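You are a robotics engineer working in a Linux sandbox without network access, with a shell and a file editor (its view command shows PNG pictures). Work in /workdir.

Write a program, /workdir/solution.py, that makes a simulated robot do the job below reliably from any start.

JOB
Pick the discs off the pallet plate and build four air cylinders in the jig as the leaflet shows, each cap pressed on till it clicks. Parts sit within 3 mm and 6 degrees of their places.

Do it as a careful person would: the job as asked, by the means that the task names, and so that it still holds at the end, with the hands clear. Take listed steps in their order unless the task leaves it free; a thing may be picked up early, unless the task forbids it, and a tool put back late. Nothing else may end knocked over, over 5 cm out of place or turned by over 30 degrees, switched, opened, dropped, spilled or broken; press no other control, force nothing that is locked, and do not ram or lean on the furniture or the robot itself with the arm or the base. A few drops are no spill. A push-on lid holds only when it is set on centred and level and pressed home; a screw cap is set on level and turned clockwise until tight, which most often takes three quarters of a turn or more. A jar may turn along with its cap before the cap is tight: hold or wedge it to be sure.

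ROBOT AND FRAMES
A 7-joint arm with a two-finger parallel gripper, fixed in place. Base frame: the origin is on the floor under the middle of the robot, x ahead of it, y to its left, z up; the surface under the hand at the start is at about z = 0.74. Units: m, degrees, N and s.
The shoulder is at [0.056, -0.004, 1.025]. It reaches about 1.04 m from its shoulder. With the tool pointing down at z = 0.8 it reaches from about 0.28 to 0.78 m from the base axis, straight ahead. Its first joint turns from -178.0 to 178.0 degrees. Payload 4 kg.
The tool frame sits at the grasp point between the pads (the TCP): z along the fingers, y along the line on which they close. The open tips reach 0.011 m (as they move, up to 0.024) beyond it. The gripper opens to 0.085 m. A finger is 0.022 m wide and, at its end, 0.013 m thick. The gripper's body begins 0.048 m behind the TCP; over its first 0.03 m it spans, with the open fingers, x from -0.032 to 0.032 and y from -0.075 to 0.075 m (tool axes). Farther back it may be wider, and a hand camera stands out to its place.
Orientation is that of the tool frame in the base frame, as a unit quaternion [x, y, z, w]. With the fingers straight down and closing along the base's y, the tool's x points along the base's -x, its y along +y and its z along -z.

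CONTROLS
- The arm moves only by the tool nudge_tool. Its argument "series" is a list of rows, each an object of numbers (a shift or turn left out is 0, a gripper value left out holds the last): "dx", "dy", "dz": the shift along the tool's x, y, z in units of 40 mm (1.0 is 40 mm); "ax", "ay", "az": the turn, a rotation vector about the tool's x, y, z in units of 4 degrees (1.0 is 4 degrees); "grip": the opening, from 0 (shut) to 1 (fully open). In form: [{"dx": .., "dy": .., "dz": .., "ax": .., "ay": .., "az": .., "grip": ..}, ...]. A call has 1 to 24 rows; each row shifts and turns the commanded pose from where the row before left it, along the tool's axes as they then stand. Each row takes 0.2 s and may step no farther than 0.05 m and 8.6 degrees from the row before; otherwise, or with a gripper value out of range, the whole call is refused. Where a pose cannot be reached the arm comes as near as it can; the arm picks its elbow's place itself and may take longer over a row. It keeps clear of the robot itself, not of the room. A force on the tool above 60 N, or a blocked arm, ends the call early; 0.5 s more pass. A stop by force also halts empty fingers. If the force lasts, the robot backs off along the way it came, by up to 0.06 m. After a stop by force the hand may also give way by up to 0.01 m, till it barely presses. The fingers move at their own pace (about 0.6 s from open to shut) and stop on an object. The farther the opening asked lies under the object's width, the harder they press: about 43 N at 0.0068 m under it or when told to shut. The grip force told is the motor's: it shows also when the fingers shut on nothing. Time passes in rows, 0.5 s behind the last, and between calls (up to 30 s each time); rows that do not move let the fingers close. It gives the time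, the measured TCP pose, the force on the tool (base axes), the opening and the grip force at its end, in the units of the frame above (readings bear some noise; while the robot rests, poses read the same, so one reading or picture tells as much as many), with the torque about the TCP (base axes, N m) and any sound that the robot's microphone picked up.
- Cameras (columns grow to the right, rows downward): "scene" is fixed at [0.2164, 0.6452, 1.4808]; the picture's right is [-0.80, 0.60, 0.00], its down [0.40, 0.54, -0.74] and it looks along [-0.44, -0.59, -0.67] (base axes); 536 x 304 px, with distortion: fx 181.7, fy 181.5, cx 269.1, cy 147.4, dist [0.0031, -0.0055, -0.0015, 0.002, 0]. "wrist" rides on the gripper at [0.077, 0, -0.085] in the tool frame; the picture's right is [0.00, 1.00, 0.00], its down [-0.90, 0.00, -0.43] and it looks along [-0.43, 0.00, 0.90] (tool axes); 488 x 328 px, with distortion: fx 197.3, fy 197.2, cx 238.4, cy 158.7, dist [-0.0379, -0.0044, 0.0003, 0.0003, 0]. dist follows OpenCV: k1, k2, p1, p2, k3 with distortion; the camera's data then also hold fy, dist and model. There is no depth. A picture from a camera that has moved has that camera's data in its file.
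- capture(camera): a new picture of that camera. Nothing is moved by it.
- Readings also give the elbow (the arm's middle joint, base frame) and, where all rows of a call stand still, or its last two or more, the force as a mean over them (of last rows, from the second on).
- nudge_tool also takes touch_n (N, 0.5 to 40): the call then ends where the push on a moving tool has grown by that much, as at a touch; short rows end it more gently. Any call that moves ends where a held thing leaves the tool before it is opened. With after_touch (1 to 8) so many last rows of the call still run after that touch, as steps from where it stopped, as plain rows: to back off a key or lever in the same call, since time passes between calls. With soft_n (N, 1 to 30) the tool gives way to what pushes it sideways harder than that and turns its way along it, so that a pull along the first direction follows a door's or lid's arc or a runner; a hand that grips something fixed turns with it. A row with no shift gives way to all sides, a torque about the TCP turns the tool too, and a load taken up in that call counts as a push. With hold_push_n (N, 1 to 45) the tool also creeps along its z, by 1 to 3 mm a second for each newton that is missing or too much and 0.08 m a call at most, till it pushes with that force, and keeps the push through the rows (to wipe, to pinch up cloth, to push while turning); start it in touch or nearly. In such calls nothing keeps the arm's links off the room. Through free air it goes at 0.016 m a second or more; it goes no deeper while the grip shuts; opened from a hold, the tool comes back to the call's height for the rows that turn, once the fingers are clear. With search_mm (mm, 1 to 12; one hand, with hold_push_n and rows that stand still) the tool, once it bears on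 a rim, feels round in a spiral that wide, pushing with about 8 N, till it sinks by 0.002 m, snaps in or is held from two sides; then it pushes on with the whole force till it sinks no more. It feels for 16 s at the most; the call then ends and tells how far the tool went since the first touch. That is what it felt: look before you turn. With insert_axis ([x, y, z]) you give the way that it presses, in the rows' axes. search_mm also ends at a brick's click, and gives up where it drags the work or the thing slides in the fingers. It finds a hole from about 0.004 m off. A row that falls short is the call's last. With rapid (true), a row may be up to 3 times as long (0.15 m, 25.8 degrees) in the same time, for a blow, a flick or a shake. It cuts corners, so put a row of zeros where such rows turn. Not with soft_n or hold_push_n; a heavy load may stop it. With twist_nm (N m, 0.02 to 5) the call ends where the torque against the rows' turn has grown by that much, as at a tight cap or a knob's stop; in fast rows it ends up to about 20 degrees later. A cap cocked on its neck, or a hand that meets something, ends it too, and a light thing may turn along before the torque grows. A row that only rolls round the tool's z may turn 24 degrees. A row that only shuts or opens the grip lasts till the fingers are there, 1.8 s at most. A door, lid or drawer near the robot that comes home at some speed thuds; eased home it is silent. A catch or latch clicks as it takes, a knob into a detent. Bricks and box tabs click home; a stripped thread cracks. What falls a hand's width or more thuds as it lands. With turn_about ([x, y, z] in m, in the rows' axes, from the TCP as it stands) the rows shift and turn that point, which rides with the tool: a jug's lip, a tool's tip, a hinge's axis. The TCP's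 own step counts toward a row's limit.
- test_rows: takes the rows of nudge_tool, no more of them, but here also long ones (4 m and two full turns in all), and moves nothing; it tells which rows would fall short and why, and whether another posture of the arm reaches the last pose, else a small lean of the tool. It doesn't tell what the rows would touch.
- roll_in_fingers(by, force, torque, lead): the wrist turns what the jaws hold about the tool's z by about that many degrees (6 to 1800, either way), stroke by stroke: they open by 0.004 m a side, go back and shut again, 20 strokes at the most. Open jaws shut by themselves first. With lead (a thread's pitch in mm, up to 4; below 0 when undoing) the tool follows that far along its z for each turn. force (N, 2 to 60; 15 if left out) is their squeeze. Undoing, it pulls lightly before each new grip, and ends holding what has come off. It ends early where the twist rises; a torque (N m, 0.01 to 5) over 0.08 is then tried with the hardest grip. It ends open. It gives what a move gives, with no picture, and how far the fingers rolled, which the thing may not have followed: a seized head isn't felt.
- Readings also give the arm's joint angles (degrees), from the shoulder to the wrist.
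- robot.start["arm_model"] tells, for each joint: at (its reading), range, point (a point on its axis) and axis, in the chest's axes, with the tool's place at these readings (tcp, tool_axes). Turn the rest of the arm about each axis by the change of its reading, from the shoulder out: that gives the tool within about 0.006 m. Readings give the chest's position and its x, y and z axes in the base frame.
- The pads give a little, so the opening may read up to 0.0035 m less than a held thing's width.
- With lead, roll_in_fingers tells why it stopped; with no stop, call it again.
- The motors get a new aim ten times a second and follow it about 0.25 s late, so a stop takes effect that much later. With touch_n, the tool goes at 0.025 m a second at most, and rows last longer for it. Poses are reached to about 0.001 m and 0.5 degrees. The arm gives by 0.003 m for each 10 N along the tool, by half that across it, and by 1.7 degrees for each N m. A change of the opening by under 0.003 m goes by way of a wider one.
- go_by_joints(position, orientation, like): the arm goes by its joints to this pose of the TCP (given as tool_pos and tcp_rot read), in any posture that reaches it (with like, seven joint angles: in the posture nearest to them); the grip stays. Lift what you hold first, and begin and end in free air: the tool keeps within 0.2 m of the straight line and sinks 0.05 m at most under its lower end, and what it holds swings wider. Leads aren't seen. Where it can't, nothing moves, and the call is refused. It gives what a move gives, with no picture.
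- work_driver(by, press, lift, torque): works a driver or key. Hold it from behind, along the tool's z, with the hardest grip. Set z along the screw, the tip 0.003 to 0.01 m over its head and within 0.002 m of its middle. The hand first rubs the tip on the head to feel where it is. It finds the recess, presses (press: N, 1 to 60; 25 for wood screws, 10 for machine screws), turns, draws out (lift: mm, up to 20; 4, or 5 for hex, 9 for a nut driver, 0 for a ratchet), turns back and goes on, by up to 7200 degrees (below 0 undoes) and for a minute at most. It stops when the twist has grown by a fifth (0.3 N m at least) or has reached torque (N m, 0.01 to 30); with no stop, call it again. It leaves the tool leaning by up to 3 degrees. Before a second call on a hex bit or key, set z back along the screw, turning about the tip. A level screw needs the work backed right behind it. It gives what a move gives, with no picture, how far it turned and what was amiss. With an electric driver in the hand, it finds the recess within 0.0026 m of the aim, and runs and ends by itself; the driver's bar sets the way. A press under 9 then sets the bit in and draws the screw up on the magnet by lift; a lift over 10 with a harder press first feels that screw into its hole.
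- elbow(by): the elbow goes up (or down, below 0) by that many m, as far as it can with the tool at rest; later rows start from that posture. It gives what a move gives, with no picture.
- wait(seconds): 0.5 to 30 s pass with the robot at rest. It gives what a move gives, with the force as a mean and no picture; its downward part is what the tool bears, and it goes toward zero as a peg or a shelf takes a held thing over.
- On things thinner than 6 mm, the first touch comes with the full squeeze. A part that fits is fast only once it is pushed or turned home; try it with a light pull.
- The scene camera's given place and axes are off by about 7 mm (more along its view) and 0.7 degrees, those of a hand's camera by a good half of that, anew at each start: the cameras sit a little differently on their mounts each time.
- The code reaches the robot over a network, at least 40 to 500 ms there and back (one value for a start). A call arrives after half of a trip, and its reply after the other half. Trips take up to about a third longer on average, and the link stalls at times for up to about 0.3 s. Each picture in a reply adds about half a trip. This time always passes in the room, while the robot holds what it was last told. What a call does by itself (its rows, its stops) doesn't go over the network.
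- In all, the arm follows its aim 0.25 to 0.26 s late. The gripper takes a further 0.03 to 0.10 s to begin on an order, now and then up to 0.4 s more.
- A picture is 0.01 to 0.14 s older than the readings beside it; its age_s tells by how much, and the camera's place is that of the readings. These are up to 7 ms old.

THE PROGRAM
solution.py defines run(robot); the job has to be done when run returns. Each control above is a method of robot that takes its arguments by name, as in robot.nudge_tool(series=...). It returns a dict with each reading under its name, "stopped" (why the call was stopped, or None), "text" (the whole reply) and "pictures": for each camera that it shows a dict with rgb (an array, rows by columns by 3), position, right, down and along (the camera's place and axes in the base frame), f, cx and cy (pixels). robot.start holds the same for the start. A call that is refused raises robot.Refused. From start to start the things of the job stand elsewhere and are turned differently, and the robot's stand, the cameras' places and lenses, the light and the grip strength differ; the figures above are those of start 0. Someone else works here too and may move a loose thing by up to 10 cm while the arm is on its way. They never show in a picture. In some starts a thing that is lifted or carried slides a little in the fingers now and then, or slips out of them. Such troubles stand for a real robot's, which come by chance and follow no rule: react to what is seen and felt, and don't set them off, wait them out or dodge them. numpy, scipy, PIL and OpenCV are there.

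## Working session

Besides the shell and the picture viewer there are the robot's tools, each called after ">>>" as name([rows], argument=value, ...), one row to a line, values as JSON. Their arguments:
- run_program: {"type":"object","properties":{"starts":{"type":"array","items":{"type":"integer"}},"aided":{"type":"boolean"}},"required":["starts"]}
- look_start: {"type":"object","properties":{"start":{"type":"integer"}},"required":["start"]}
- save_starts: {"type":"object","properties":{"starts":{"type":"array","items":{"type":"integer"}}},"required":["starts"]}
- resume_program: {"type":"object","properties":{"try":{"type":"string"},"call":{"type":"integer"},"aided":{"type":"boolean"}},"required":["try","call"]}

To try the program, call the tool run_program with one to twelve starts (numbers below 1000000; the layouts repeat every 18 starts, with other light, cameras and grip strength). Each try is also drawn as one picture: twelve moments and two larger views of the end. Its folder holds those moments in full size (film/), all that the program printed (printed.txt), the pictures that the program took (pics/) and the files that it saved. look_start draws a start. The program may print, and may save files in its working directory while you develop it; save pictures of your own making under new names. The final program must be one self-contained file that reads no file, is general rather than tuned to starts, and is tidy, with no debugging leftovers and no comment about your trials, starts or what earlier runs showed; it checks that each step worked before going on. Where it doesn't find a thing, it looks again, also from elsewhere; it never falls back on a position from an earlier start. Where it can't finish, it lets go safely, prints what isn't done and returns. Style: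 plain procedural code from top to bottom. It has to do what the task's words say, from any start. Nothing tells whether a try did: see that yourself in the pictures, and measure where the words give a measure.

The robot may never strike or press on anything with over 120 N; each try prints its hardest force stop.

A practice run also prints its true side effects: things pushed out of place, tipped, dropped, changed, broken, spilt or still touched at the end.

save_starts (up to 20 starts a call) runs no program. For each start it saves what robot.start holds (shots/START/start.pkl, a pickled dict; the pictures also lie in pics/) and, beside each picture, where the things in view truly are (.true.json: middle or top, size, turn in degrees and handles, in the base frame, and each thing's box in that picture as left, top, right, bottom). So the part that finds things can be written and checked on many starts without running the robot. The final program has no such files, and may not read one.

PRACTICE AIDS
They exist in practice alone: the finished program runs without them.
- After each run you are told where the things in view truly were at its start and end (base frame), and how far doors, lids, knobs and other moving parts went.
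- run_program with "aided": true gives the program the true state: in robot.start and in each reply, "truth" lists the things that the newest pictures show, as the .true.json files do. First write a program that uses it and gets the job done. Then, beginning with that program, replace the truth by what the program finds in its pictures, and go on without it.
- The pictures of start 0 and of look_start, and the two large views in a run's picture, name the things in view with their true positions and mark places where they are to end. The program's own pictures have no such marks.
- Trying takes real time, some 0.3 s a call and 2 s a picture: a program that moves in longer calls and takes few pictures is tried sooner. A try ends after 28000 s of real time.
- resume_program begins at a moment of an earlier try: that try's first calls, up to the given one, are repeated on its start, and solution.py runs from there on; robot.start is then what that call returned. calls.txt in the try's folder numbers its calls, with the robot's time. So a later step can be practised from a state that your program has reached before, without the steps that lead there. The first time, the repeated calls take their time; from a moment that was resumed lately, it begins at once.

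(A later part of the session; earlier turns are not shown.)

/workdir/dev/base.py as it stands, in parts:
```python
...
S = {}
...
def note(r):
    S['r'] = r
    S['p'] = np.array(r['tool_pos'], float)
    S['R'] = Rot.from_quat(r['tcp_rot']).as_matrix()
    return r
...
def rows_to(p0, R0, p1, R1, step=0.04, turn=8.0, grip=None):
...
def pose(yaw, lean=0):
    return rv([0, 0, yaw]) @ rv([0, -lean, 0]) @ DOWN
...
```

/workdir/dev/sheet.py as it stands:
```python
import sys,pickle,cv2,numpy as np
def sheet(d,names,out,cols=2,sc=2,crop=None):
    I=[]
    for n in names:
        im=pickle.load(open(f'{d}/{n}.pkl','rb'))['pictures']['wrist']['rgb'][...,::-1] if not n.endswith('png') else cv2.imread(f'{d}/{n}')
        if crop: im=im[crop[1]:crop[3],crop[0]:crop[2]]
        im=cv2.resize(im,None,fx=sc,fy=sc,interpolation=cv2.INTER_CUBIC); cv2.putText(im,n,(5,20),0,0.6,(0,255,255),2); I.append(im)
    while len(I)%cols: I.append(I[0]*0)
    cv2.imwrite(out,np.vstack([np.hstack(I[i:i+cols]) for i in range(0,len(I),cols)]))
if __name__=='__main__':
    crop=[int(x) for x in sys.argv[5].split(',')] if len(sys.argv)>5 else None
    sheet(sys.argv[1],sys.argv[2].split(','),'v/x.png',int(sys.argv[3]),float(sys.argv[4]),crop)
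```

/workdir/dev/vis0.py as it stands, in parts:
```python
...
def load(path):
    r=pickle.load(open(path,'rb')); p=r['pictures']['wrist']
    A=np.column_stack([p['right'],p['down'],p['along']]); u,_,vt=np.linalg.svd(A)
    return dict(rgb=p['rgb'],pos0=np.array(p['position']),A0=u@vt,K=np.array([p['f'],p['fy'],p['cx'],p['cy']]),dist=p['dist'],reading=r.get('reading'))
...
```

View /workdir/v/x.png

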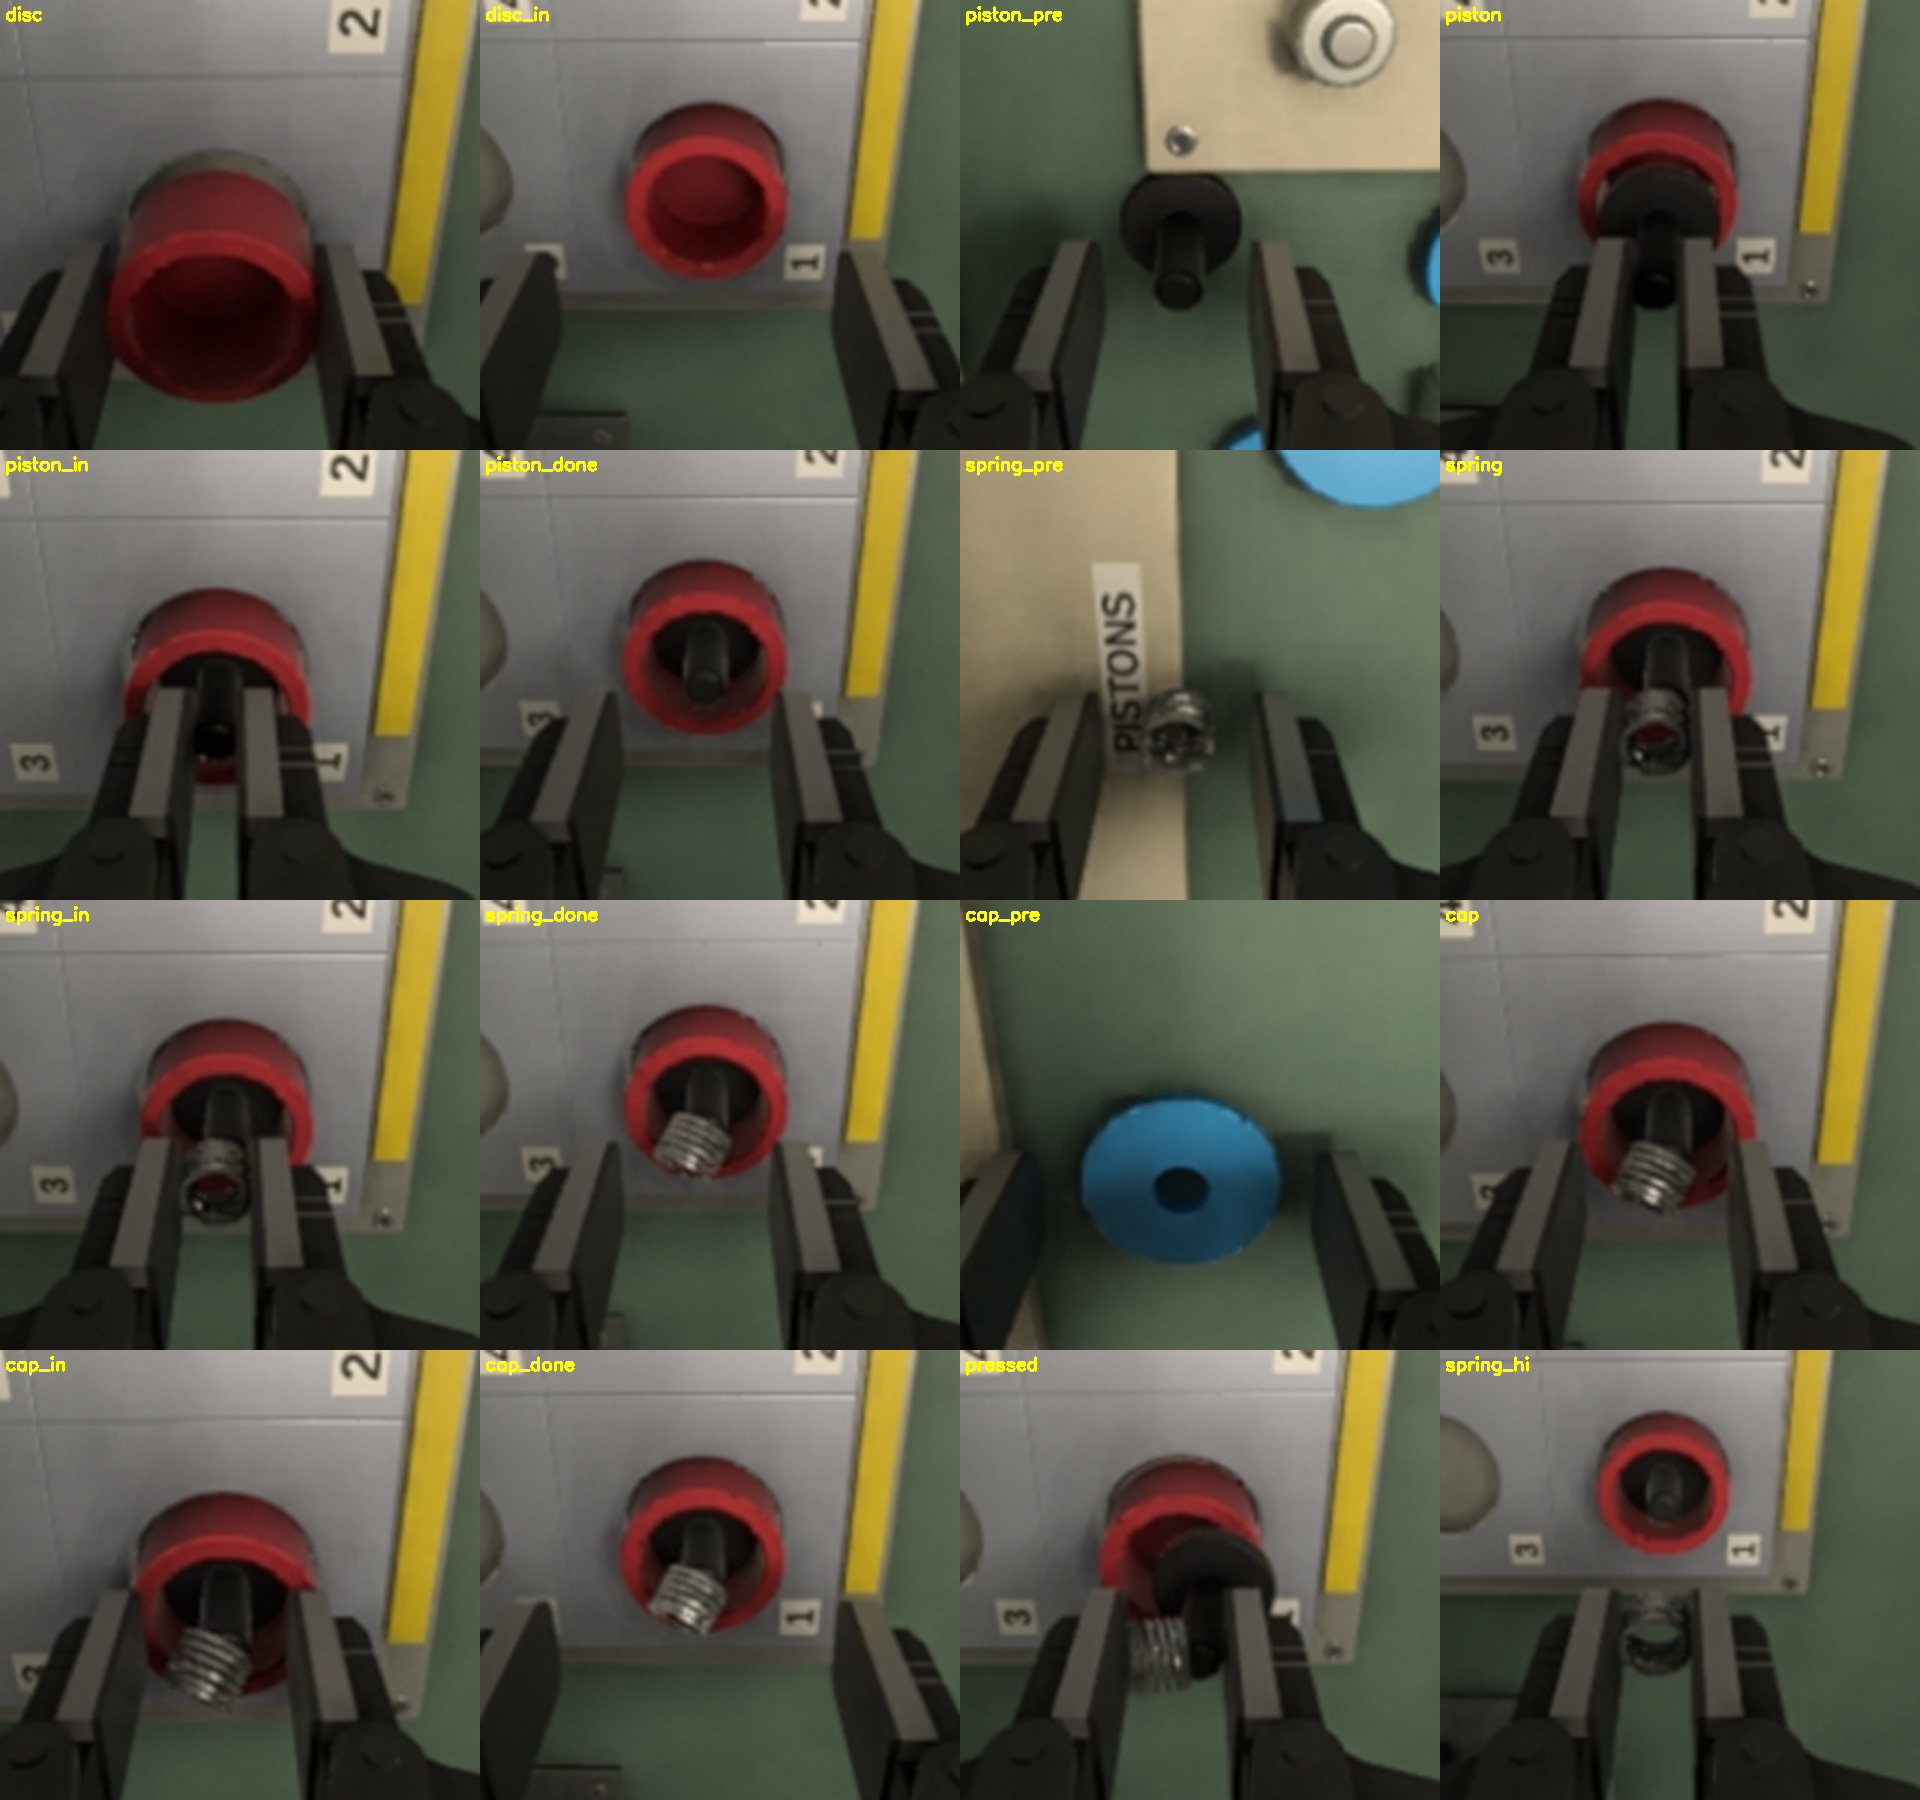

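```bash
cd /workdir
cat dev/base.py > solution.py; cat >> solution.py <<'EOF'
LOG = []
def cmd(robot, tag, p, n=1, pad=0, **kw):
    p = np.array(p, float)
    d = S['cR'].T @ (p - S['c']) / 0.04 / n
    row = dict(dx=float(d[0]), dy=float(d[1]), dz=float(d[2]))
    r = note(robot.nudge_tool(series=[row] * n + [dict(dx=0.0)] * pad, **kw)); S['c'] = p
    LOG.append((tag, p, S['p'], S['R'], r['joint angles']))
def run(robot):
    note(robot.start)
    S['c'] = S['p']; S['cR'] = S['R']
    rng = np.random.default_rng(0)
    for P, yaw in [([0.4625, 0.1075, 0.84], 90), ([0.62, -0.1, 0.84], 180)]:
        P = np.array(P)
        rows = rows_to(S['c'], S['cR'], P, pose(yaw))
        note(robot.nudge_tool(series=rows)); S['c'] = P; S['cR'] = pose(yaw)
        for rep in range(3):
            cmd(robot, 'up', P + [0, 0, 0.03], 2)
            for k in range(6): cmd(robot, 'down1', P + [0, 0, 0.025 - 0.005 * k])
        for rep in range(3):
            cmd(robot, 'up', P + [0, 0, 0.03], 2)
            for k in range(3): cmd(robot, 'down5', P + [0, 0, 0.02 - 0.01 * k], 5)
        for rep in range(2):
            cmd(robot, 'up', P + [0, 0, 0.03], 2)
            for k in range(3): cmd(robot, 'downT', P + [0, 0, 0.02 - 0.01 * k], 5, touch_n=3)
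        for rep in range(2):
            cmd(robot, 'up', P + [0, 0, 0.03], 2)
            for k in range(3): cmd(robot, 'downP', P + [0, 0, 0.02 - 0.01 * k], 2, 8)
        for k in list(range(1, 8)) + list(range(6, -1, -1)): cmd(robot, 'x', P + [0.0004 * k, 0, 0])
        for k in list(range(1, 8)) + list(range(6, -1, -1)): cmd(robot, 'y', P + [0, 0.0004 * k, 0])
    pickle.dump(LOG, open('log.pkl', 'wb'))
EOF
```

```text
(no output)
```

>>> run_program(starts=[2])

```text
start 2: the program ran to its end; ended at 206 s after 156 calls; force stops 0; side effects: none; picture: runs/007_start2/film.png
truly, at the start (base frame, m): cylinder disc middle [0.509, 0.383, 0.798], turned -90.0 degrees; rod piston middle [0.722, -0.25, 0.755], turned -56.0 degrees; return spring middle [0.567, -0.128, 0.753], turned 89.0 degrees; cylinder disc middle [0.571, 0.257, 0.797], turned -90.0 degrees; rod piston middle [0.545, -0.184, 0.763], turned -151.0 degrees; return spring middle [0.564, -0.309, 0.747], turned 178.0 degrees; cylinder disc middle [0.571, 0.383, 0.798], turned -90.0 degrees; rod piston middle [0.508, -0.329, 0.755], turned -94.0 degrees; return spring middle [0.595, 0.106, 0.745], turned 85.0 degrees; cylinder disc middle [0.509, 0.257, 0.798], turned -90.0 degrees; rod piston middle [0.648, -0.065, 0.755], turned -19.0 degrees; return spring middle [0.456, -0.181, 0.753], turned 32.0 degrees; cylinder cap middle [0.569, -0.056, 0.744], turned -28.0 degrees; cylinder cap middle [0.618, 0.019, 0.744], turned -139.0 degrees; cylinder cap middle [0.627, -0.358, 0.744], turned 94.0 degrees; cylinder cap middle [0.42, -0.245, 0.744], turned -7.0 degrees
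truly, at the end (base frame, m): cylinder disc middle [0.509, 0.383, 0.798], turned -90.0 degrees; rod piston middle [0.722, -0.25, 0.755], turned -56.0 degrees; return spring middle [0.567, -0.128, 0.753], turned 89.0 degrees; cylinder disc middle [0.571, 0.257, 0.797], turned -90.0 degrees; rod piston middle [0.545, -0.184, 0.763], turned -151.0 degrees; return spring middle [0.564, -0.309, 0.747], turned 178.0 degrees; cylinder disc middle [0.571, 0.383, 0.798], turned -90.0 degrees; rod piston middle [0.508, -0.329, 0.755], turned -94.0 degrees; return spring middle [0.595, 0.106, 0.745], turned 85.0 degrees; cylinder disc middle [0.509, 0.257, 0.798], turned -90.0 degrees; rod piston middle [0.648, -0.065, 0.755], turned -19.0 degrees; return spring middle [0.456, -0.181, 0.753], turned 32.0 degrees; cylinder cap middle [0.569, -0.056, 0.744], turned -28.0 degrees; cylinder cap middle [0.618, 0.019, 0.744], turned -139.0 degrees; cylinder cap middle [0.627, -0.358, 0.744], turned 94.0 degrees; cylinder cap middle [0.42, -0.245, 0.744], turned -7.0 degrees
```

```bash
cd /workdir; python3 -c "
import pickle,numpy as np
L=pickle.load(open('runs/007_start2/log.pkl','rb'))
last=None
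for tag,c,p,R,q in L:
    if tag=='up' or (tag in 'xy' and tag!=last): print();print(tag,end=' ')
    elif tag!=last: print(tag,end=' ')
    last=tag
    print('(%.1f %.1f %.1f)'%tuple((p-c)*1000),end=' ')
"
```

```text
up (0.3 0.8 1.9) down1 (0.6 0.7 1.1) (0.8 0.1 0.6) (0.1 0.4 1.2) (-0.4 -0.5 0.9) (0.2 -0.3 0.3) (-0.1 -0.2 0.3) 
up (0.1 -0.2 0.3) down1 (0.4 -0.3 -0.3) (0.7 -0.3 0.5) (0.3 -0.2 0.3) (0.5 -0.4 0.5) (0.3 -0.4 -0.4) (0.6 0.8 -0.3) 
up (-0.2 0.3 1.5) down1 (0.0 0.5 0.4) (-0.2 0.3 1.0) (0.2 -0.2 1.1) (-0.1 0.0 0.7) (0.4 0.1 0.5) (0.6 0.3 -0.1) 
up (0.2 -0.6 0.3) down5 (1.0 -0.3 0.3) (0.4 -0.5 -0.4) (-0.4 -0.2 -0.3) 
up (0.2 -0.4 -0.9) down5 (0.0 0.2 -0.2) (0.4 0.8 -0.4) (-0.3 -0.4 -0.6) 
up (-0.8 0.3 -0.7) down5 (-1.0 -0.3 -0.1) (0.4 0.6 -0.1) (0.5 -0.2 0.1) 
up (0.3 0.2 -0.4) downT (0.6 0.2 -1.0) (0.6 -0.4 -0.1) (-0.5 0.4 0.4) 
up (-0.5 -0.4 0.8) downT (0.0 -0.1 0.4) (0.1 -0.3 0.0) (0.7 -0.7 0.8) 
up (-0.1 0.3 0.1) downP (0.0 0.8 0.4) (0.0 0.5 -0.1) (0.5 0.8 -0.1) 
up (0.2 -0.3 0.8) downP (0.3 -0.4 0.5) (-0.2 -0.3 0.7) (0.5 -0.3 0.4) 
x (0.1 -0.4 0.3) (0.5 -1.0 0.4) (0.1 -0.9 0.3) (-0.1 0.5 0.3) (0.7 0.1 0.5) (0.2 0.2 0.5) (0.8 -0.1 0.3) (-0.0 0.0 0.2) (0.6 0.2 0.4) (1.0 0.1 0.3) (0.1 -0.4 0.1) (1.0 0.1 -0.1) (0.5 0.2 0.2) (0.9 0.1 0.2) 
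y (0.9 -0.3 0.1) (0.9 -0.7 0.2) (0.9 -1.1 0.2) (0.3 0.1 0.1) (0.4 -0.4 0.3) (0.4 0.4 1.1) (0.4 -0.1 1.0) (0.4 0.3 1.0) (0.4 -0.4 0.2) (0.3 0.0 0.2) (0.4 0.4 0.2) (0.9 -0.5 0.0) (0.9 -0.1 0.0) (0.9 -0.6 0.0) 
up (-0.6 -0.4 -0.2) down1 (-0.6 -0.2 0.4) (-0.3 -0.4 0.3) (-0.8 -0.4 0.5) (-0.4 -0.5 0.2) (-0.3 -0.3 0.1) (-0.1 -0.1 0.6) 
up (-0.4 0.2 0.3) down1 (-0.4 -0.1 0.9) (0.1 0.0 1.5) (-0.7 0.3 0.7) (-0.6 -0.1 0.2) (0.2 -0.1 0.6) (-0.5 0.3 -0.2) 
up (0.5 0.3 1.5) down1 (0.9 0.2 0.9) (0.8 -1.0 0.8) (0.7 -0.7 0.8) (-0.2 -0.3 1.0) (0.1 -0.4 1.0) (0.5 -0.5 0.6) 
up (-0.3 -0.5 1.5) down5 (-0.3 -0.6 0.2) (-0.4 -0.3 -0.9) (0.7 -0.6 0.5) 
up (1.1 -1.0 0.3) down5 (0.0 -0.4 0.6) (0.4 -0.3 0.8) (0.4 -0.1 -0.1) 
up (0.6 -0.4 -0.6) down5 (0.4 -0.3 0.1) (-0.2 0.2 1.0) (0.3 0.1 -0.2) 
up (1.0 1.0 0.6) downT (0.3 1.0 -0.3) (-0.2 0.4 0.6) (0.6 0.5 0.5) 
up (0.3 0.2 0.5) downT (0.2 0.4 -0.4) (0.3 0.4 0.7) (-0.2 0.3 0.1) 
up (0.2 1.0 0.3) downP (0.4 0.0 1.0) (0.7 0.8 0.5) (0.8 -0.6 0.2) 
up (0.3 -0.9 -0.8) downP (0.8 0.0 -0.2) (1.0 0.1 0.3) (0.6 0.1 0.3) 
x (0.2 0.1 0.3) (0.9 -0.1 0.3) (0.4 -0.1 0.3) (1.2 -0.6 0.4) (0.7 -0.6 0.3) (0.3 -0.6 0.3) (-0.1 -0.6 0.3) (0.3 -0.6 0.3) (0.7 -0.6 0.3) (-0.1 -0.2 0.3) (0.3 -0.2 0.3) (-0.1 0.1 0.7) (0.3 0.1 0.7) (0.7 0.2 0.7) 
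y (-0.3 -0.2 0.2) (0.0 0.5 0.6) (-0.1 0.0 0.6) (-0.1 -0.4 0.6) (-0.1 -0.8 0.6) (0.2 -0.1 -0.6) (0.3 -0.6 -0.5) (0.3 -0.2 -0.5) (0.2 0.2 -0.5) (-0.2 -0.5 0.1) (-0.3 0.0 0.0) (-0.3 0.4 0.0) (0.7 -0.5 0.1) (0.6 0.0 0.1) 
```

```bash
cd /workdir
cat > dev/base2.py <<'EOF'
import numpy as np, cv2, pickle, time
from scipy.spatial.transform import Rotation as Rot
S = {}
DOWN = np.diag([-1.0, 1.0, -1.0])
def rv(v): return Rot.from_rotvec(np.radians(v)).as_matrix()
def pose(yaw, lean=0): return rv([0, 0, yaw]) @ rv([0, -lean, 0]) @ DOWN
def tip(w): return 0.0243 - (0.057 - np.sqrt(0.057**2 - (w / 2 - 0.006)**2))
def note(r):
    S['r'] = r; S['p'] = np.array(r['tool_pos'], float); S['R'] = Rot.from_quat(r['tcp_rot']).as_matrix()
    return r
def say(tag, r):
    extra = [l for l in r['text'].split('\n') if l.split(':')[0] not in ('time_s','tool_pos','tcp_rot','ft_force','torque','grip_width','grip_force','joint angles','elbow','chest position','chest axes',"joints allow a turn about the tool's z of", 'truth', 'mean force')]
    print(tag, r['time_s'], r['tool_pos'], 'err', ((S['p'] - S['c']) * 1000).round(1), 'F', r['ft_force'], 'w', r['grip_width'], r['grip_force'], (r['stopped'] or '')[:60], [e[:300] for e in extra if e != r['stopped']])
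def begin(robot):
    note(robot.start); S['c'] = S['p']; S['cR'] = S['R']
def byjoints(robot, p, R, like=None):
    kw = dict(like=like) if like else {}
    r = note(robot.go_by_joints(position=[float(x) for x in p], orientation=Rot.from_matrix(R).as_quat().tolist(), **kw))
    S['c'] = np.array(p, float); S['cR'] = R
    say('joints', r); print(r['joint angles'])
def move(robot, p, R=None, step=0.04, tag=None, **kw):
    p0, R0 = S['c'], S['cR']; p = np.array(p, float); R = R0 if R is None else R
    w = Rot.from_matrix(R0.T @ R).as_rotvec()
    n = int(max(1, np.ceil(np.linalg.norm(p - p0) / step), np.ceil(np.degrees(np.linalg.norm(w)) / 8)))
    rows = []
    for i in range(n):
        d = (R0 @ Rot.from_rotvec(w * i / n).as_matrix()).T @ (p - p0) / n / 0.04
        rows.append(dict(zip(['dx', 'dy', 'dz', 'ax', 'ay', 'az'], np.r_[d, np.degrees(w) / n / 4].tolist())))
    for i in range(0, n, 24):
        r = note(robot.nudge_tool(series=rows[i:i + 24], **kw))
        if r['stopped']: break
    S['c'], S['cR'] = p, R
    if r['stopped']:
        u = (p - p0) / np.linalg.norm(p - p0); S['c'] = p0 + u * ((S['p'] - p0) @ u)
    if tag or r['stopped'] or 'sound' in r['text']: say(tag or '!!', r)
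    return r
def grip(robot, w, tag=None):
    r = note(robot.nudge_tool(series=[dict(grip=w / 0.085)]))
    if tag: say(tag, r)
    return r
def shot(robot, name):
    r = robot.capture(camera='wrist')
    r['reading'] = {k: v for k, v in S['r'].items() if k != 'pictures'}
    pickle.dump(r, open(name + '.pkl', 'wb'))
    return r
def over(robot, xy, R, z=0.87):
    move(robot, [S['c'][0], S['c'][1], z]); move(robot, [xy[0], xy[1], z], R)
EOF
cat dev/base2.py > solution.py; cat >> solution.py <<'EOF'
def centre_pick(robot, xy, ztip, w, wo, ya, yb):
    grip(robot, wo)
    over(robot, xy, pose(ya)); move(robot, [*xy, ztip + tip(w)], step=0.01)
    grip(robot, w - 0.004); grip(robot, wo)
    over(robot, xy, pose(yb), ztip + 0.06); move(robot, [*xy, ztip + tip(w)], step=0.01)
    grip(robot, w - 0.008, 'grip')
def insert(robot, P, z0, z1, ok, tag):
    for k, o in enumerate([(0, 0), (0, 0), (1, 0), (-1, 0), (0, 1), (0, -1)]):
        Q = np.array(P) + np.array(o) * 0.001
        move(robot, [*Q, z0], step=0.015)
        move(robot, [*Q, z1], step=0.002, touch_n=3, tag=tag)
        if S['p'][2] < ok: return
def run(robot):
    begin(robot)
    R = pose(90)
    byjoints(robot, [0.45, 0.0, 1.0], R, [0, 20, 0, 100, 0, 60, -90])
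    P = [0.4625, 0.1075]
    grip(robot, 0.055)
    over(robot, [0.509, 0.257], R); move(robot, [0.509, 0.257, 0.797 + tip(0.04)], step=0.01)
    grip(robot, 0.03)
    over(robot, P, R); insert(robot, P, 0.80, 0.78, 0.792, 'disc')
    grip(robot, 0.055)
    z = S['p'][2]
    over(robot, P, pose(180), 0.83); move(robot, [*P, z], step=0.01); grip(robot, 0.035); grip(robot, 0.055)
    centre_pick(robot, [0.648, -0.065], 0.764, 0.01, 0.03, 180, 90)
    over(robot, P, R); insert(robot, P, 0.833, 0.80, 0.815, 'piston')
    grip(robot, 0.03); P = S['p'][:2]
    centre_pick(robot, [0.456, -0.181], 0.752, 0.015, 0.03, 180, 90)
    over(robot, P, R); insert(robot, P, 0.824, 0.80, 0.815, 'spring'); shot(robot, 'spring_in')
    grip(robot, 0.03, 'open')
    over(robot, P, R, 0.83); shot(robot, 'spring_done')
    centre_pick(robot, [0.627, -0.358], 0.7435, 0.04, 0.052, 180, 90)
    over(robot, P, R); shot(robot, 'cap_hi'); insert(robot, P, 0.821, 0.795, 0.81, 'cap'); shot(robot, 'cap_in')
    grip(robot, 0.055, 'open')
    over(robot, P, R, 0.83); shot(robot, 'cap_done')
    grip(robot, 0.016)
    move(robot, [*P, 0.796 + tip(0.016)], step=0.01)
    move(robot, [*P, 0.776 + tip(0.016)], step=0.002, touch_n=3, tag='press touch')
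    for i in range(14):
        r = move(robot, S['c'] - [0, 0, 0.0012], tag='press')
        if r['ft_force'][2] > 45: break
    over(robot, P, R, 0.83); shot(robot, 'pressed')
    move(robot, [P[0], P[1] - 0.03, 0.83], pose(90, 30)); shot(robot, 'side')
    over(robot, [0.45, 0], R, 0.9)
EOF
```

```text
(no output)
```

>>> run_program(starts=[2], aided=true)

```text
start 2: the program ran to its end; ended at 161 s after 104 calls; force stops 0; side effects: none; picture: runs/008_start2/film.png
truly, at the start (base frame, m): cylinder disc middle [0.509, 0.383, 0.798], turned -90.0 degrees; rod piston middle [0.722, -0.25, 0.755], turned -56.0 degrees; return spring middle [0.567, -0.128, 0.753], turned 89.0 degrees; cylinder disc middle [0.571, 0.257, 0.797], turned -90.0 degrees; rod piston middle [0.545, -0.184, 0.763], turned -151.0 degrees; return spring middle [0.564, -0.309, 0.747], turned 178.0 degrees; cylinder disc middle [0.571, 0.383, 0.798], turned -90.0 degrees; rod piston middle [0.508, -0.329, 0.755], turned -94.0 degrees; return spring middle [0.595, 0.106, 0.745], turned 85.0 degrees; cylinder disc middle [0.509, 0.257, 0.798], turned -90.0 degrees; rod piston middle [0.648, -0.065, 0.755], turned -19.0 degrees; return spring middle [0.456, -0.181, 0.753], turned 32.0 degrees; cylinder cap middle [0.569, -0.056, 0.744], turned -28.0 degrees; cylinder cap middle [0.618, 0.019, 0.744], turned -139.0 degrees; cylinder cap middle [0.627, -0.358, 0.744], turned 94.0 degrees; cylinder cap middle [0.42, -0.245, 0.744], turned -7.0 degrees
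truly, at the end (base frame, m): cylinder disc middle [0.509, 0.383, 0.798], turned -90.0 degrees; rod piston middle [0.722, -0.25, 0.755], turned -56.0 degrees; return spring middle [0.567, -0.128, 0.753], turned 89.0 degrees; cylinder disc middle [0.571, 0.257, 0.797], turned -90.0 degrees; rod piston middle [0.545, -0.184, 0.763], turned -151.0 degrees; cylinder disc middle [0.571, 0.383, 0.798], turned -90.0 degrees; rod piston middle [0.508, -0.329, 0.755], turned -94.0 degrees; return spring middle [0.595, 0.106, 0.745], turned 85.0 degrees; cylinder disc middle [0.438, 0.087, 0.774], turned 79.0 degrees; rod piston middle [0.65, -0.065, 0.755], turned -16.0 degrees; cylinder cap middle [0.569, -0.056, 0.744], turned -28.0 degrees; cylinder cap middle [0.618, 0.019, 0.744], turned -139.0 degrees; cylinder cap middle [0.461, 0.105, 0.773], turned 105.0 degrees; cylinder cap middle [0.42, -0.245, 0.744], turned -7.0 degrees; pallet plate middle [0.54, 0.32, 0.767], turned 0.0 degrees; leaflet middle [0.804, 0.03, 0.873], turned -90.0 degrees
[ 0.3 -0.6  0. ] F [0.5, -0.4, 1.1] w 0.0401 34.9 stopped in row 6: the force on the tool changed by as much a []
cap 119.0 [0.462, 0.1068, 0.8122] err [ 0.  -0.3  0. ] F [0.0, -0.1, 0.7] w 0.0401 34.8 stopped in row 7: the force on the tool changed by as much a []
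cap 122.1 [0.4634, 0.1072, 0.8126] err [0.4 0.1 0. ] F [0.8, 0.8, 0.9] w 0.0401 35.1 stopped in row 7: the force on the tool changed by as much a []
cap 125.2 [0.4618, 0.1068, 0.8127] err [ 0.8 -0.3  0. ] F [1.0, 0.7, 1.0] w 0.0401 34.9 stopped in row 7: the force on the tool changed by as much a []
cap 128.4 [0.4625, 0.1079, 0.8127] err [ 0.5 -0.2  0. ] F [0.3, 0.4, 1.8] w 0.0401 34.3 stopped in row 7: the force on the tool changed by as much a []
cap 131.4 [0.4623, 0.1061, 0.8125] err [0.3 0.  0. ] F [-0.3, -0.1, 0.3] w 0.0401 34.0 stopped in row 7: the force on the tool changed by as much a []
open 133.0 [0.4623, 0.1061, 0.8125] err [0.3 0.  0. ] F [-0.1, 0.1, -0.5] w 0.0557 0.0  []
press touch 139.5 [0.4619, 0.1075, 0.8161] err [-0.1  0.4  0. ] F [-1.0, 0.2, 1.1] w 0.0156 0.0 stopped in row 5: the force on the tool changed by as much a []
press 140.5 [0.4623, 0.107, 0.8159] err [ 0.3 -0.1  1. ] F [-1.8, 0.6, 3.3] w 0.0162 1.3  []
press 141.4 [0.4623, 0.1073, 0.8157] err [0.3 0.2 2. ] F [-1.2, 0.6, 4.5] w 0.0162 0.5  []
press 142.4 [0.4615, 0.1069, 0.8154] err [-0.5 -0.2  2.9] F [-1.6, 0.4, 5.9] w 0.0162 1.1  []
press 143.4 [0.4611, 0.1071, 0.8151] err [-0.9  0.   3.8] F [-2.7, 0.4, 7.1] w 0.0162 1.5  []
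press 144.4 [0.4615, 0.1073, 0.815] err [-0.5  0.2  4.9] F [-3.6, 0.1, 10.4] w 0.0162 2.1  []
press 145.5 [0.4603, 0.1079, 0.8142] err [-1.7  0.8  5.3] F [-4.3, 0.1, 12.9] w 0.0164 2.0  []
press 146.4 [0.4604, 0.107, 0.8138] err [-1.6 -0.1  6.1] F [-5.7, -0.7, 16.0] w 0.0164 2.8  []
press 147.4 [0.4597, 0.1072, 0.8132] err [-2.3  0.1  6.7] F [-5.0, -1.3, 15.5] w 0.0167 3.7  []
press 148.4 [0.4596, 0.1061, 0.8127] err [-2.4 -1.   7.4] F [-6.9, -1.3, 17.1] w 0.0173 4.1  []
press 149.4 [0.458, 0.1076, 0.811] err [-4.   0.5  6.9] F [-9.9, -0.5, 17.7] w 0.0173 6.0  []
press 150.3 [0.4576, 0.108, 0.8112] err [-4.4  0.9  0. ] F [-1.2, -0.1, 1.8] w 0.0162 1.0 stopped in row 1: the held thing left the tool; the commande []
press 151.3 [0.4579, 0.1078, 0.8112] err [-4.1  0.7  1.2] F [-2.0, -0.8, 3.7] w 0.0162 1.4  []
press 152.3 [0.4578, 0.1081, 0.8111] err [-4.2  1.   2.3] F [-2.0, 0.2, 4.7] w 0.0162 1.1  []
press 153.2 [0.4581, 0.1088, 0.811] err [-3.9  1.7  3.4] F [-2.1, -0.1, 8.5] w 0.0162 1.3  []
```

```bash
cd /workdir; head -16 runs/008_start2/printed.txt | cut -c1-200; python3 dev/sheet.py runs/008_start2 spring_in,spring_done,cap_hi,cap_in,cap_done,pressed,side 4 3 160,100,320,250
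```

```text
joints 3.5 [0.4501, -0.0001, 1.0] err [ 0.1 -0.1  0. ] F [0.4, 0.5, -0.3] w 0.085 0.1  []
[2.9, 13.8, 3.9, 99.3, -1.0, 66.9, -88.9]
disc 20.2 [0.4627, 0.107, 0.7894] err [ 0.2 -0.5  0. ] F [0.0, -0.1, -0.3] w 0.0396 30.7 stopped in row 8: the force on the tool changed by as much a []
grip 47.0 [0.6516, -0.0663, 0.7994] err [ 3.6 -1.3 11.1] F [-2.0, -0.3, 17.4] w 0.0394 30.3  []
piston 56.0 [0.462, 0.1071, 0.8007] err [-0.5 -0.4  0.7] F [-0.6, -0.7, 0.4] w 0.0394 30.0  []
grip 74.7 [0.4566, -0.181, 0.7869] err [ 0.6  0.  10.6] F [-4.6, 1.9, 22.4] w 0.0394 30.6  []
spring 83.3 [0.4625, 0.1069, 0.7999] err [ 0.5 -0.2 -0.1] F [0.8, 0.3, 0.2] w 0.0394 30.4  []
open 84.7 [0.4624, 0.1069, 0.8] err [ 0.4 -0.2  0. ] F [0.6, -0.6, 0.5] w 0.0394 30.5  []
grip 105.6 [0.6271, -0.3584, 0.7661] err [ 0.1 -0.4  0. ] F [0.2, 0.3, -0.1] w 0.0401 35.4  []
cap 115.9 [0.4623, 0.1065, 0.8123] err [ 0.3 -0.6  0. ] F [0.5, -0.4, 1.1] w 0.0401 34.9 stopped in row 6: the force on the tool changed by as much a []
cap 119.0 [0.462, 0.1068, 0.8122] err [ 0.  -0.3  0. ] F [0.0, -0.1, 0.7] w 0.0401 34.8 stopped in row 7: the force on the tool changed by as much a []
cap 122.1 [0.4634, 0.1072, 0.8126] err [0.4 0.1 0. ] F [0.8, 0.8, 0.9] w 0.0401 35.1 stopped in row 7: the force on the tool changed by as much a []
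cap 125.2 [0.4618, 0.1068, 0.8127] err [ 0.8 -0.3  0. ] F [1.0, 0.7, 1.0] w 0.0401 34.9 stopped in row 7: the force on the tool changed by as much a []
cap 128.4 [0.4625, 0.1079, 0.8127] err [ 0.5 -0.2  0. ] F [0.3, 0.4, 1.8] w 0.0401 34.3 stopped in row 7: the force on the tool changed by as much a []
cap 131.4 [0.4623, 0.1061, 0.8125] err [0.3 0.  0. ] F [-0.3, -0.1, 0.3] w 0.0401 34.0 stopped in row 7: the force on the tool changed by as much a []
open 133.0 [0.4623, 0.1061, 0.8125] err [0.3 0.  0. ] F [-0.1, 0.1, -0.5] w 0.0557 0.0  []
```

View /workdir/v/x.png

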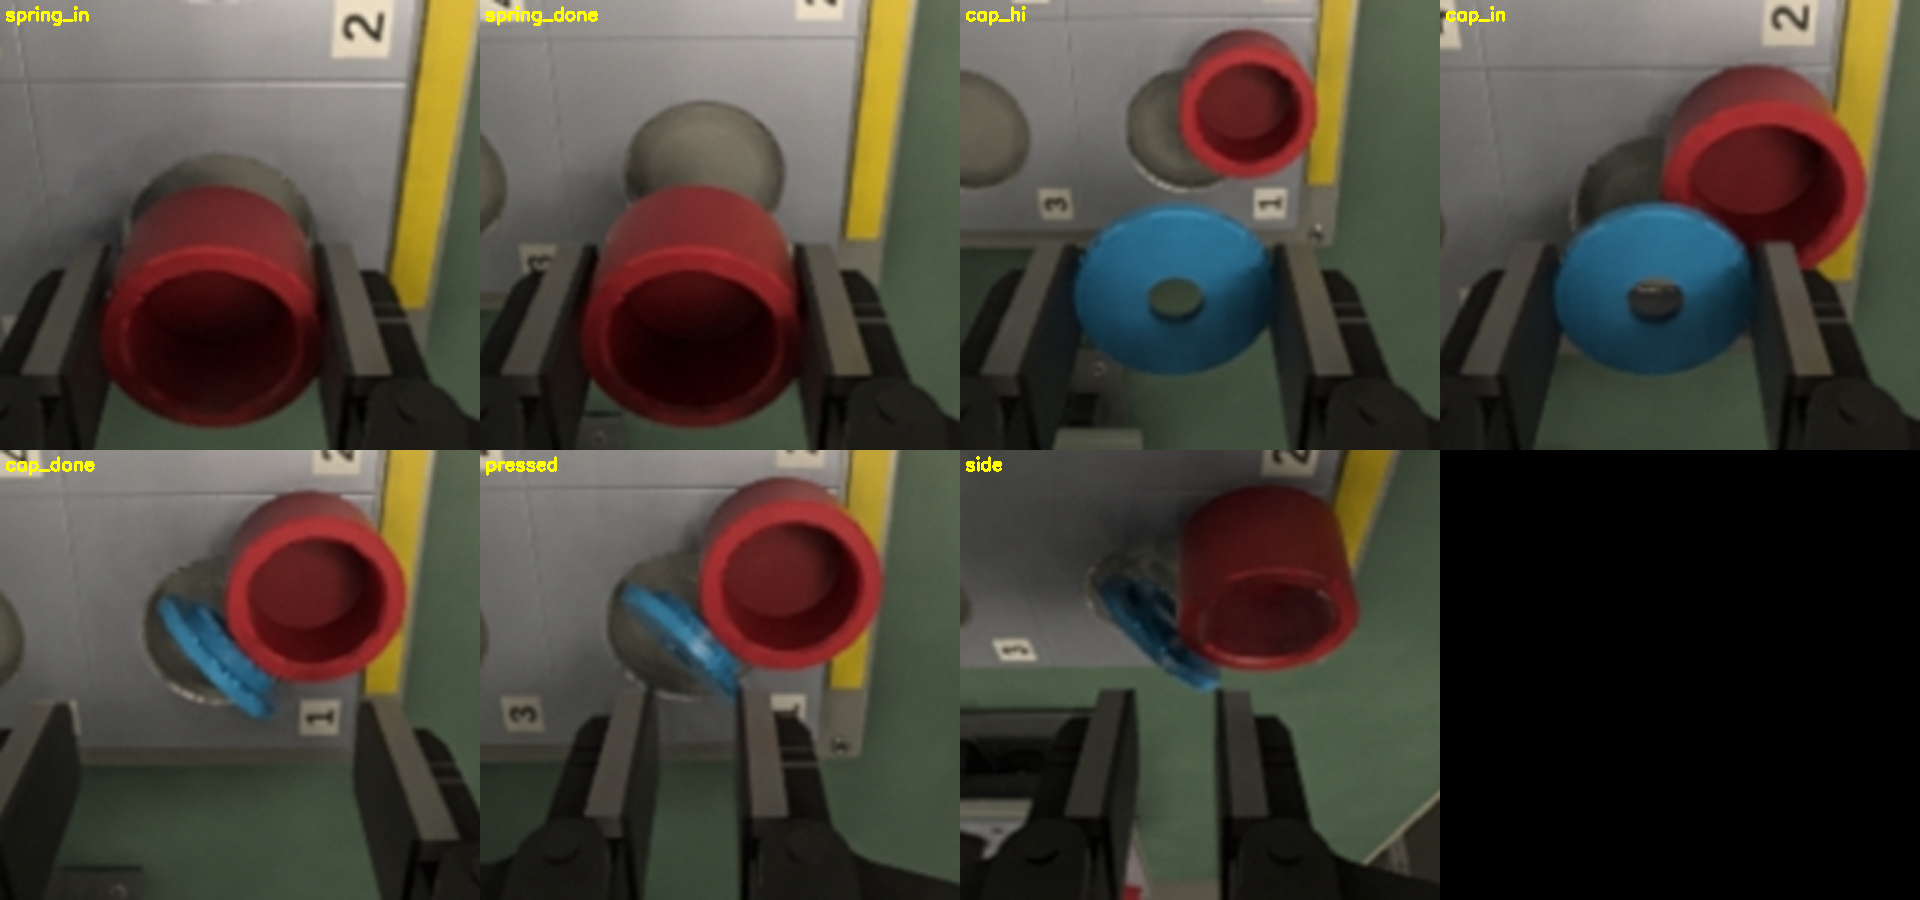

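```bash
cd /workdir; python3 - <<'EOF'
s=open('solution.py').read()
s=s.replace("    grip(robot, wo)\n    over(robot, xy, pose(ya)); move","    over(robot, xy, pose(ya)); grip(robot, wo); move")
open('solution.py','w').write(s)
EOF
```

```text
(no output)
```

>>> run_program(starts=[2], aided=true)

```text
start 2: the program ran to its end; ended at 154 s after 104 calls; force stops 0; side effects: none; picture: runs/009_start2/film.png
truly, at the start (base frame, m): cylinder disc middle [0.509, 0.383, 0.798], turned -90.0 degrees; rod piston middle [0.722, -0.25, 0.755], turned -56.0 degrees; return spring middle [0.567, -0.128, 0.753], turned 89.0 degrees; cylinder disc middle [0.571, 0.257, 0.797], turned -90.0 degrees; rod piston middle [0.545, -0.184, 0.763], turned -151.0 degrees; return spring middle [0.564, -0.309, 0.747], turned 178.0 degrees; cylinder disc middle [0.571, 0.383, 0.798], turned -90.0 degrees; rod piston middle [0.508, -0.329, 0.755], turned -94.0 degrees; return spring middle [0.595, 0.106, 0.745], turned 85.0 degrees; cylinder disc middle [0.509, 0.257, 0.798], turned -90.0 degrees; rod piston middle [0.648, -0.065, 0.755], turned -19.0 degrees; return spring middle [0.456, -0.181, 0.753], turned 32.0 degrees; cylinder cap middle [0.569, -0.056, 0.744], turned -28.0 degrees; cylinder cap middle [0.618, 0.019, 0.744], turned -139.0 degrees; cylinder cap middle [0.627, -0.358, 0.744], turned 94.0 degrees; cylinder cap middle [0.42, -0.245, 0.744], turned -7.0 degrees
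truly, at the end (base frame, m): cylinder disc middle [0.509, 0.383, 0.798], turned -90.0 degrees; rod piston middle [0.722, -0.25, 0.755], turned -56.0 degrees; return spring middle [0.567, -0.128, 0.753], turned 89.0 degrees; cylinder disc middle [0.571, 0.257, 0.797], turned -90.0 degrees; rod piston middle [0.545, -0.184, 0.763], turned -151.0 degrees; cylinder disc middle [0.571, 0.383, 0.798], turned -90.0 degrees; rod piston middle [0.508, -0.329, 0.755], turned -94.0 degrees; return spring middle [0.595, 0.106, 0.745], turned 85.0 degrees; cylinder disc middle [0.461, 0.108, 0.768], turned -85.0 degrees; rod piston middle [0.461, 0.108, 0.776], turned -18.0 degrees; return spring middle [0.461, 0.109, 0.772], turned 36.0 degrees; cylinder cap middle [0.569, -0.056, 0.744], turned -28.0 degrees; cylinder cap middle [0.618, 0.019, 0.744], turned -139.0 degrees; cylinder cap middle [0.633, -0.359, 0.744], turned 79.0 degrees; cylinder cap middle [0.42, -0.245, 0.744], turned -7.0 degrees; pallet plate middle [0.54, 0.32, 0.767], turned 0.0 degrees
0.0, -0.1, 0.7] w 0.01 25.2  []
piston 64.4 [0.462, 0.108, 0.8082] err [-0.5  0.5  0. ] F [0.2, -0.1, 0.1] w 0.01 24.5 stopped in row 14: the force on the tool changed by as much  []
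grip 83.3 [0.4545, -0.1807, 0.7751] err [-1.5  0.3 -1.2] F [0.2, -0.3, 0.4] w 0.0152 26.9  []
spring 91.7 [0.4615, 0.1079, 0.8052] err [-0.5 -0.1  0. ] F [-0.1, 0.3, -0.5] w 0.0152 26.7 stopped in row 12: the force on the tool changed by as much  []
open 93.3 [0.4616, 0.1079, 0.8052] err [-0.4 -0.1  0. ] F [-0.2, -0.6, -0.7] w 0.0299 0.0  []
grip 113.8 [0.6237, -0.3578, 0.7658] err [-3.3  0.2 -0.3] F [0.3, 0.4, 0.6] w 0.0318 0.1  []
cap 123.5 [0.4615, 0.1072, 0.8041] err [-0.5 -0.8  0. ] F [-0.1, 0.4, 0.1] w 0.0318 0.5 stopped in row 10: the force on the tool changed by as much  []
open 125.1 [0.4616, 0.1072, 0.8042] err [-0.4 -0.8  0.1] F [-0.2, 0.6, -0.5] w 0.055 0.1  []
press touch 132.7 [0.4614, 0.1078, 0.8053] err [-0.6 -0.2  0. ] F [0.2, 0.1, 0.4] w 0.016 0.1 stopped in row 10: the force on the tool changed by as much  []
press 133.7 [0.4617, 0.1079, 0.8052] err [-0.3 -0.1  1.1] F [-1.0, 0.9, 3.4] w 0.016 0.0  []
press 134.7 [0.4617, 0.1079, 0.8052] err [-0.3 -0.1  2.3] F [-1.1, 0.0, 5.0] w 0.016 0.1  []
press 135.6 [0.4617, 0.1079, 0.8052] err [-0.3 -0.1  3.5] F [-1.8, 0.0, 7.0] w 0.016 0.1  []
press 136.6 [0.4617, 0.1079, 0.8052] err [-0.3 -0.1  4.7] F [-2.7, -0.1, 9.3] w 0.016 0.2  []
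press 137.6 [0.4617, 0.1079, 0.8052] err [-0.3 -0.1  5.9] F [-1.4, -1.8, 12.1] w 0.016 0.1  []
press 138.5 [0.4617, 0.1079, 0.8052] err [-0.3 -0.1  7.1] F [-2.0, -0.5, 14.9] w 0.016 0.4  []
press 139.5 [0.4617, 0.1079, 0.8052] err [-0.3 -0.1  8.3] F [-2.3, -1.6, 18.2] w 0.016 0.2  []
press 140.4 [0.4617, 0.1079, 0.8052] err [-0.3 -0.1  9.5] F [-2.9, -2.0, 19.3] w 0.016 0.6  []
press 141.4 [0.4618, 0.1079, 0.8052] err [-0.2 -0.1 10.7] F [-3.4, -1.2, 21.8] w 0.0163 0.5  []
press 142.4 [0.4618, 0.1079, 0.8052] err [-0.2 -0.1 11.9] F [-3.8, -0.6, 25.0] w 0.0163 1.2  []
press 143.4 [0.4622, 0.1081, 0.8049] err [ 0.2  0.1 12.8] F [-6.7, -2.4, 28.2] w 0.0168 2.6  []
press 144.4 [0.4621, 0.1081, 0.8049] err [ 0.1  0.1 14. ] F [-6.1, -2.4, 29.4] w 0.0168 2.2  []
press 145.5 [0.4622, 0.1081, 0.8049] err [ 0.2  0.1 15.2] F [-5.7, -2.0, 32.0] w 0.0168 2.6  []
press 146.4 [0.4623, 0.1081, 0.8048] err [ 0.3  0.1 16.3] F [-6.4, -2.5, 36.3] w 0.0171 3.9  []
!! 147.7 [0.4623, 0.1082, 0.8137] err [0.3 0.2 0. ] F [0.6, -0.1, 1.8] w 0.0161 0.0 stopped in row 2: the held thing left the tool; the commande []
```

```bash
cd /workdir; head -14 runs/009_start2/printed.txt | cut -c1-160; python3 dev/sheet.py runs/009_start2 spring_in,spring_done,cap_hi,cap_in,cap_done,pressed,side 4 2.5 160,100,320,250
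```

```text
joints 3.5 [0.4496, 0.0001, 0.9997] err [-0.4  0.1 -0.3] F [0.5, 0.5, -0.3] w 0.085 0.1  []
[4.3, 13.8, 5.6, 99.5, -1.3, 66.9, -88.5]
!! 17.1 [0.4617, 0.1076, 0.8043] err [-0.8  0.1  0. ] F [-0.8, 0.3, -0.2] w 0.0328 0.2 stopped in row 5: the held thing left the tool; the commande []
disc 18.3 [0.4621, 0.1076, 0.8046] err [-0.4  0.1  0. ] F [-0.3, -0.2, 0.4] w 0.0298 0.1 stopped in row 2: the force on the tool changed by as much a []
disc 20.6 [0.4627, 0.1076, 0.8045] err [0.2 0.1 0. ] F [-0.2, -0.7, 0.9] w 0.0298 0.4 stopped in row 3: the force on the tool changed by as much a []
disc 22.7 [0.4631, 0.1079, 0.8044] err [-0.4  0.4  0. ] F [-0.2, -0.1, 0.9] w 0.0301 0.1 stopped in row 2: the force on the tool changed by as much a []
disc 24.9 [0.4624, 0.108, 0.8044] err [0.9 0.5 0. ] F [0.1, 0.2, 0.8] w 0.0301 0.6 stopped in row 2: the force on the tool changed by as much a []
disc 27.2 [0.4624, 0.1085, 0.8044] err [-0.1  0.   0. ] F [0.2, 0.4, 2.2] w 0.0301 0.0 stopped in row 2: the force on the tool changed by as much a []
disc 29.4 [0.4625, 0.1071, 0.8045] err [0.  0.6 0. ] F [-0.2, 0.4, 2.1] w 0.0301 0.5 stopped in row 2: the force on the tool changed by as much a []
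grip 55.7 [0.6483, -0.0647, 0.7872] err [ 0.3  0.3 -1.1] F [0.0, -0.1, 0.7] w 0.01 25.2  []
piston 64.4 [0.462, 0.108, 0.8082] err [-0.5  0.5  0. ] F [0.2, -0.1, 0.1] w 0.01 24.5 stopped in row 14: the force on the tool changed by as much  []
grip 83.3 [0.4545, -0.1807, 0.7751] err [-1.5  0.3 -1.2] F [0.2, -0.3, 0.4] w 0.0152 26.9  []
spring 91.7 [0.4615, 0.1079, 0.8052] err [-0.5 -0.1  0. ] F [-0.1, 0.3, -0.5] w 0.0152 26.7 stopped in row 12: the force on the tool changed by as much  []
open 93.3 [0.4616, 0.1079, 0.8052] err [-0.4 -0.1  0. ] F [-0.2, -0.6, -0.7] w 0.0299 0.0  []
```

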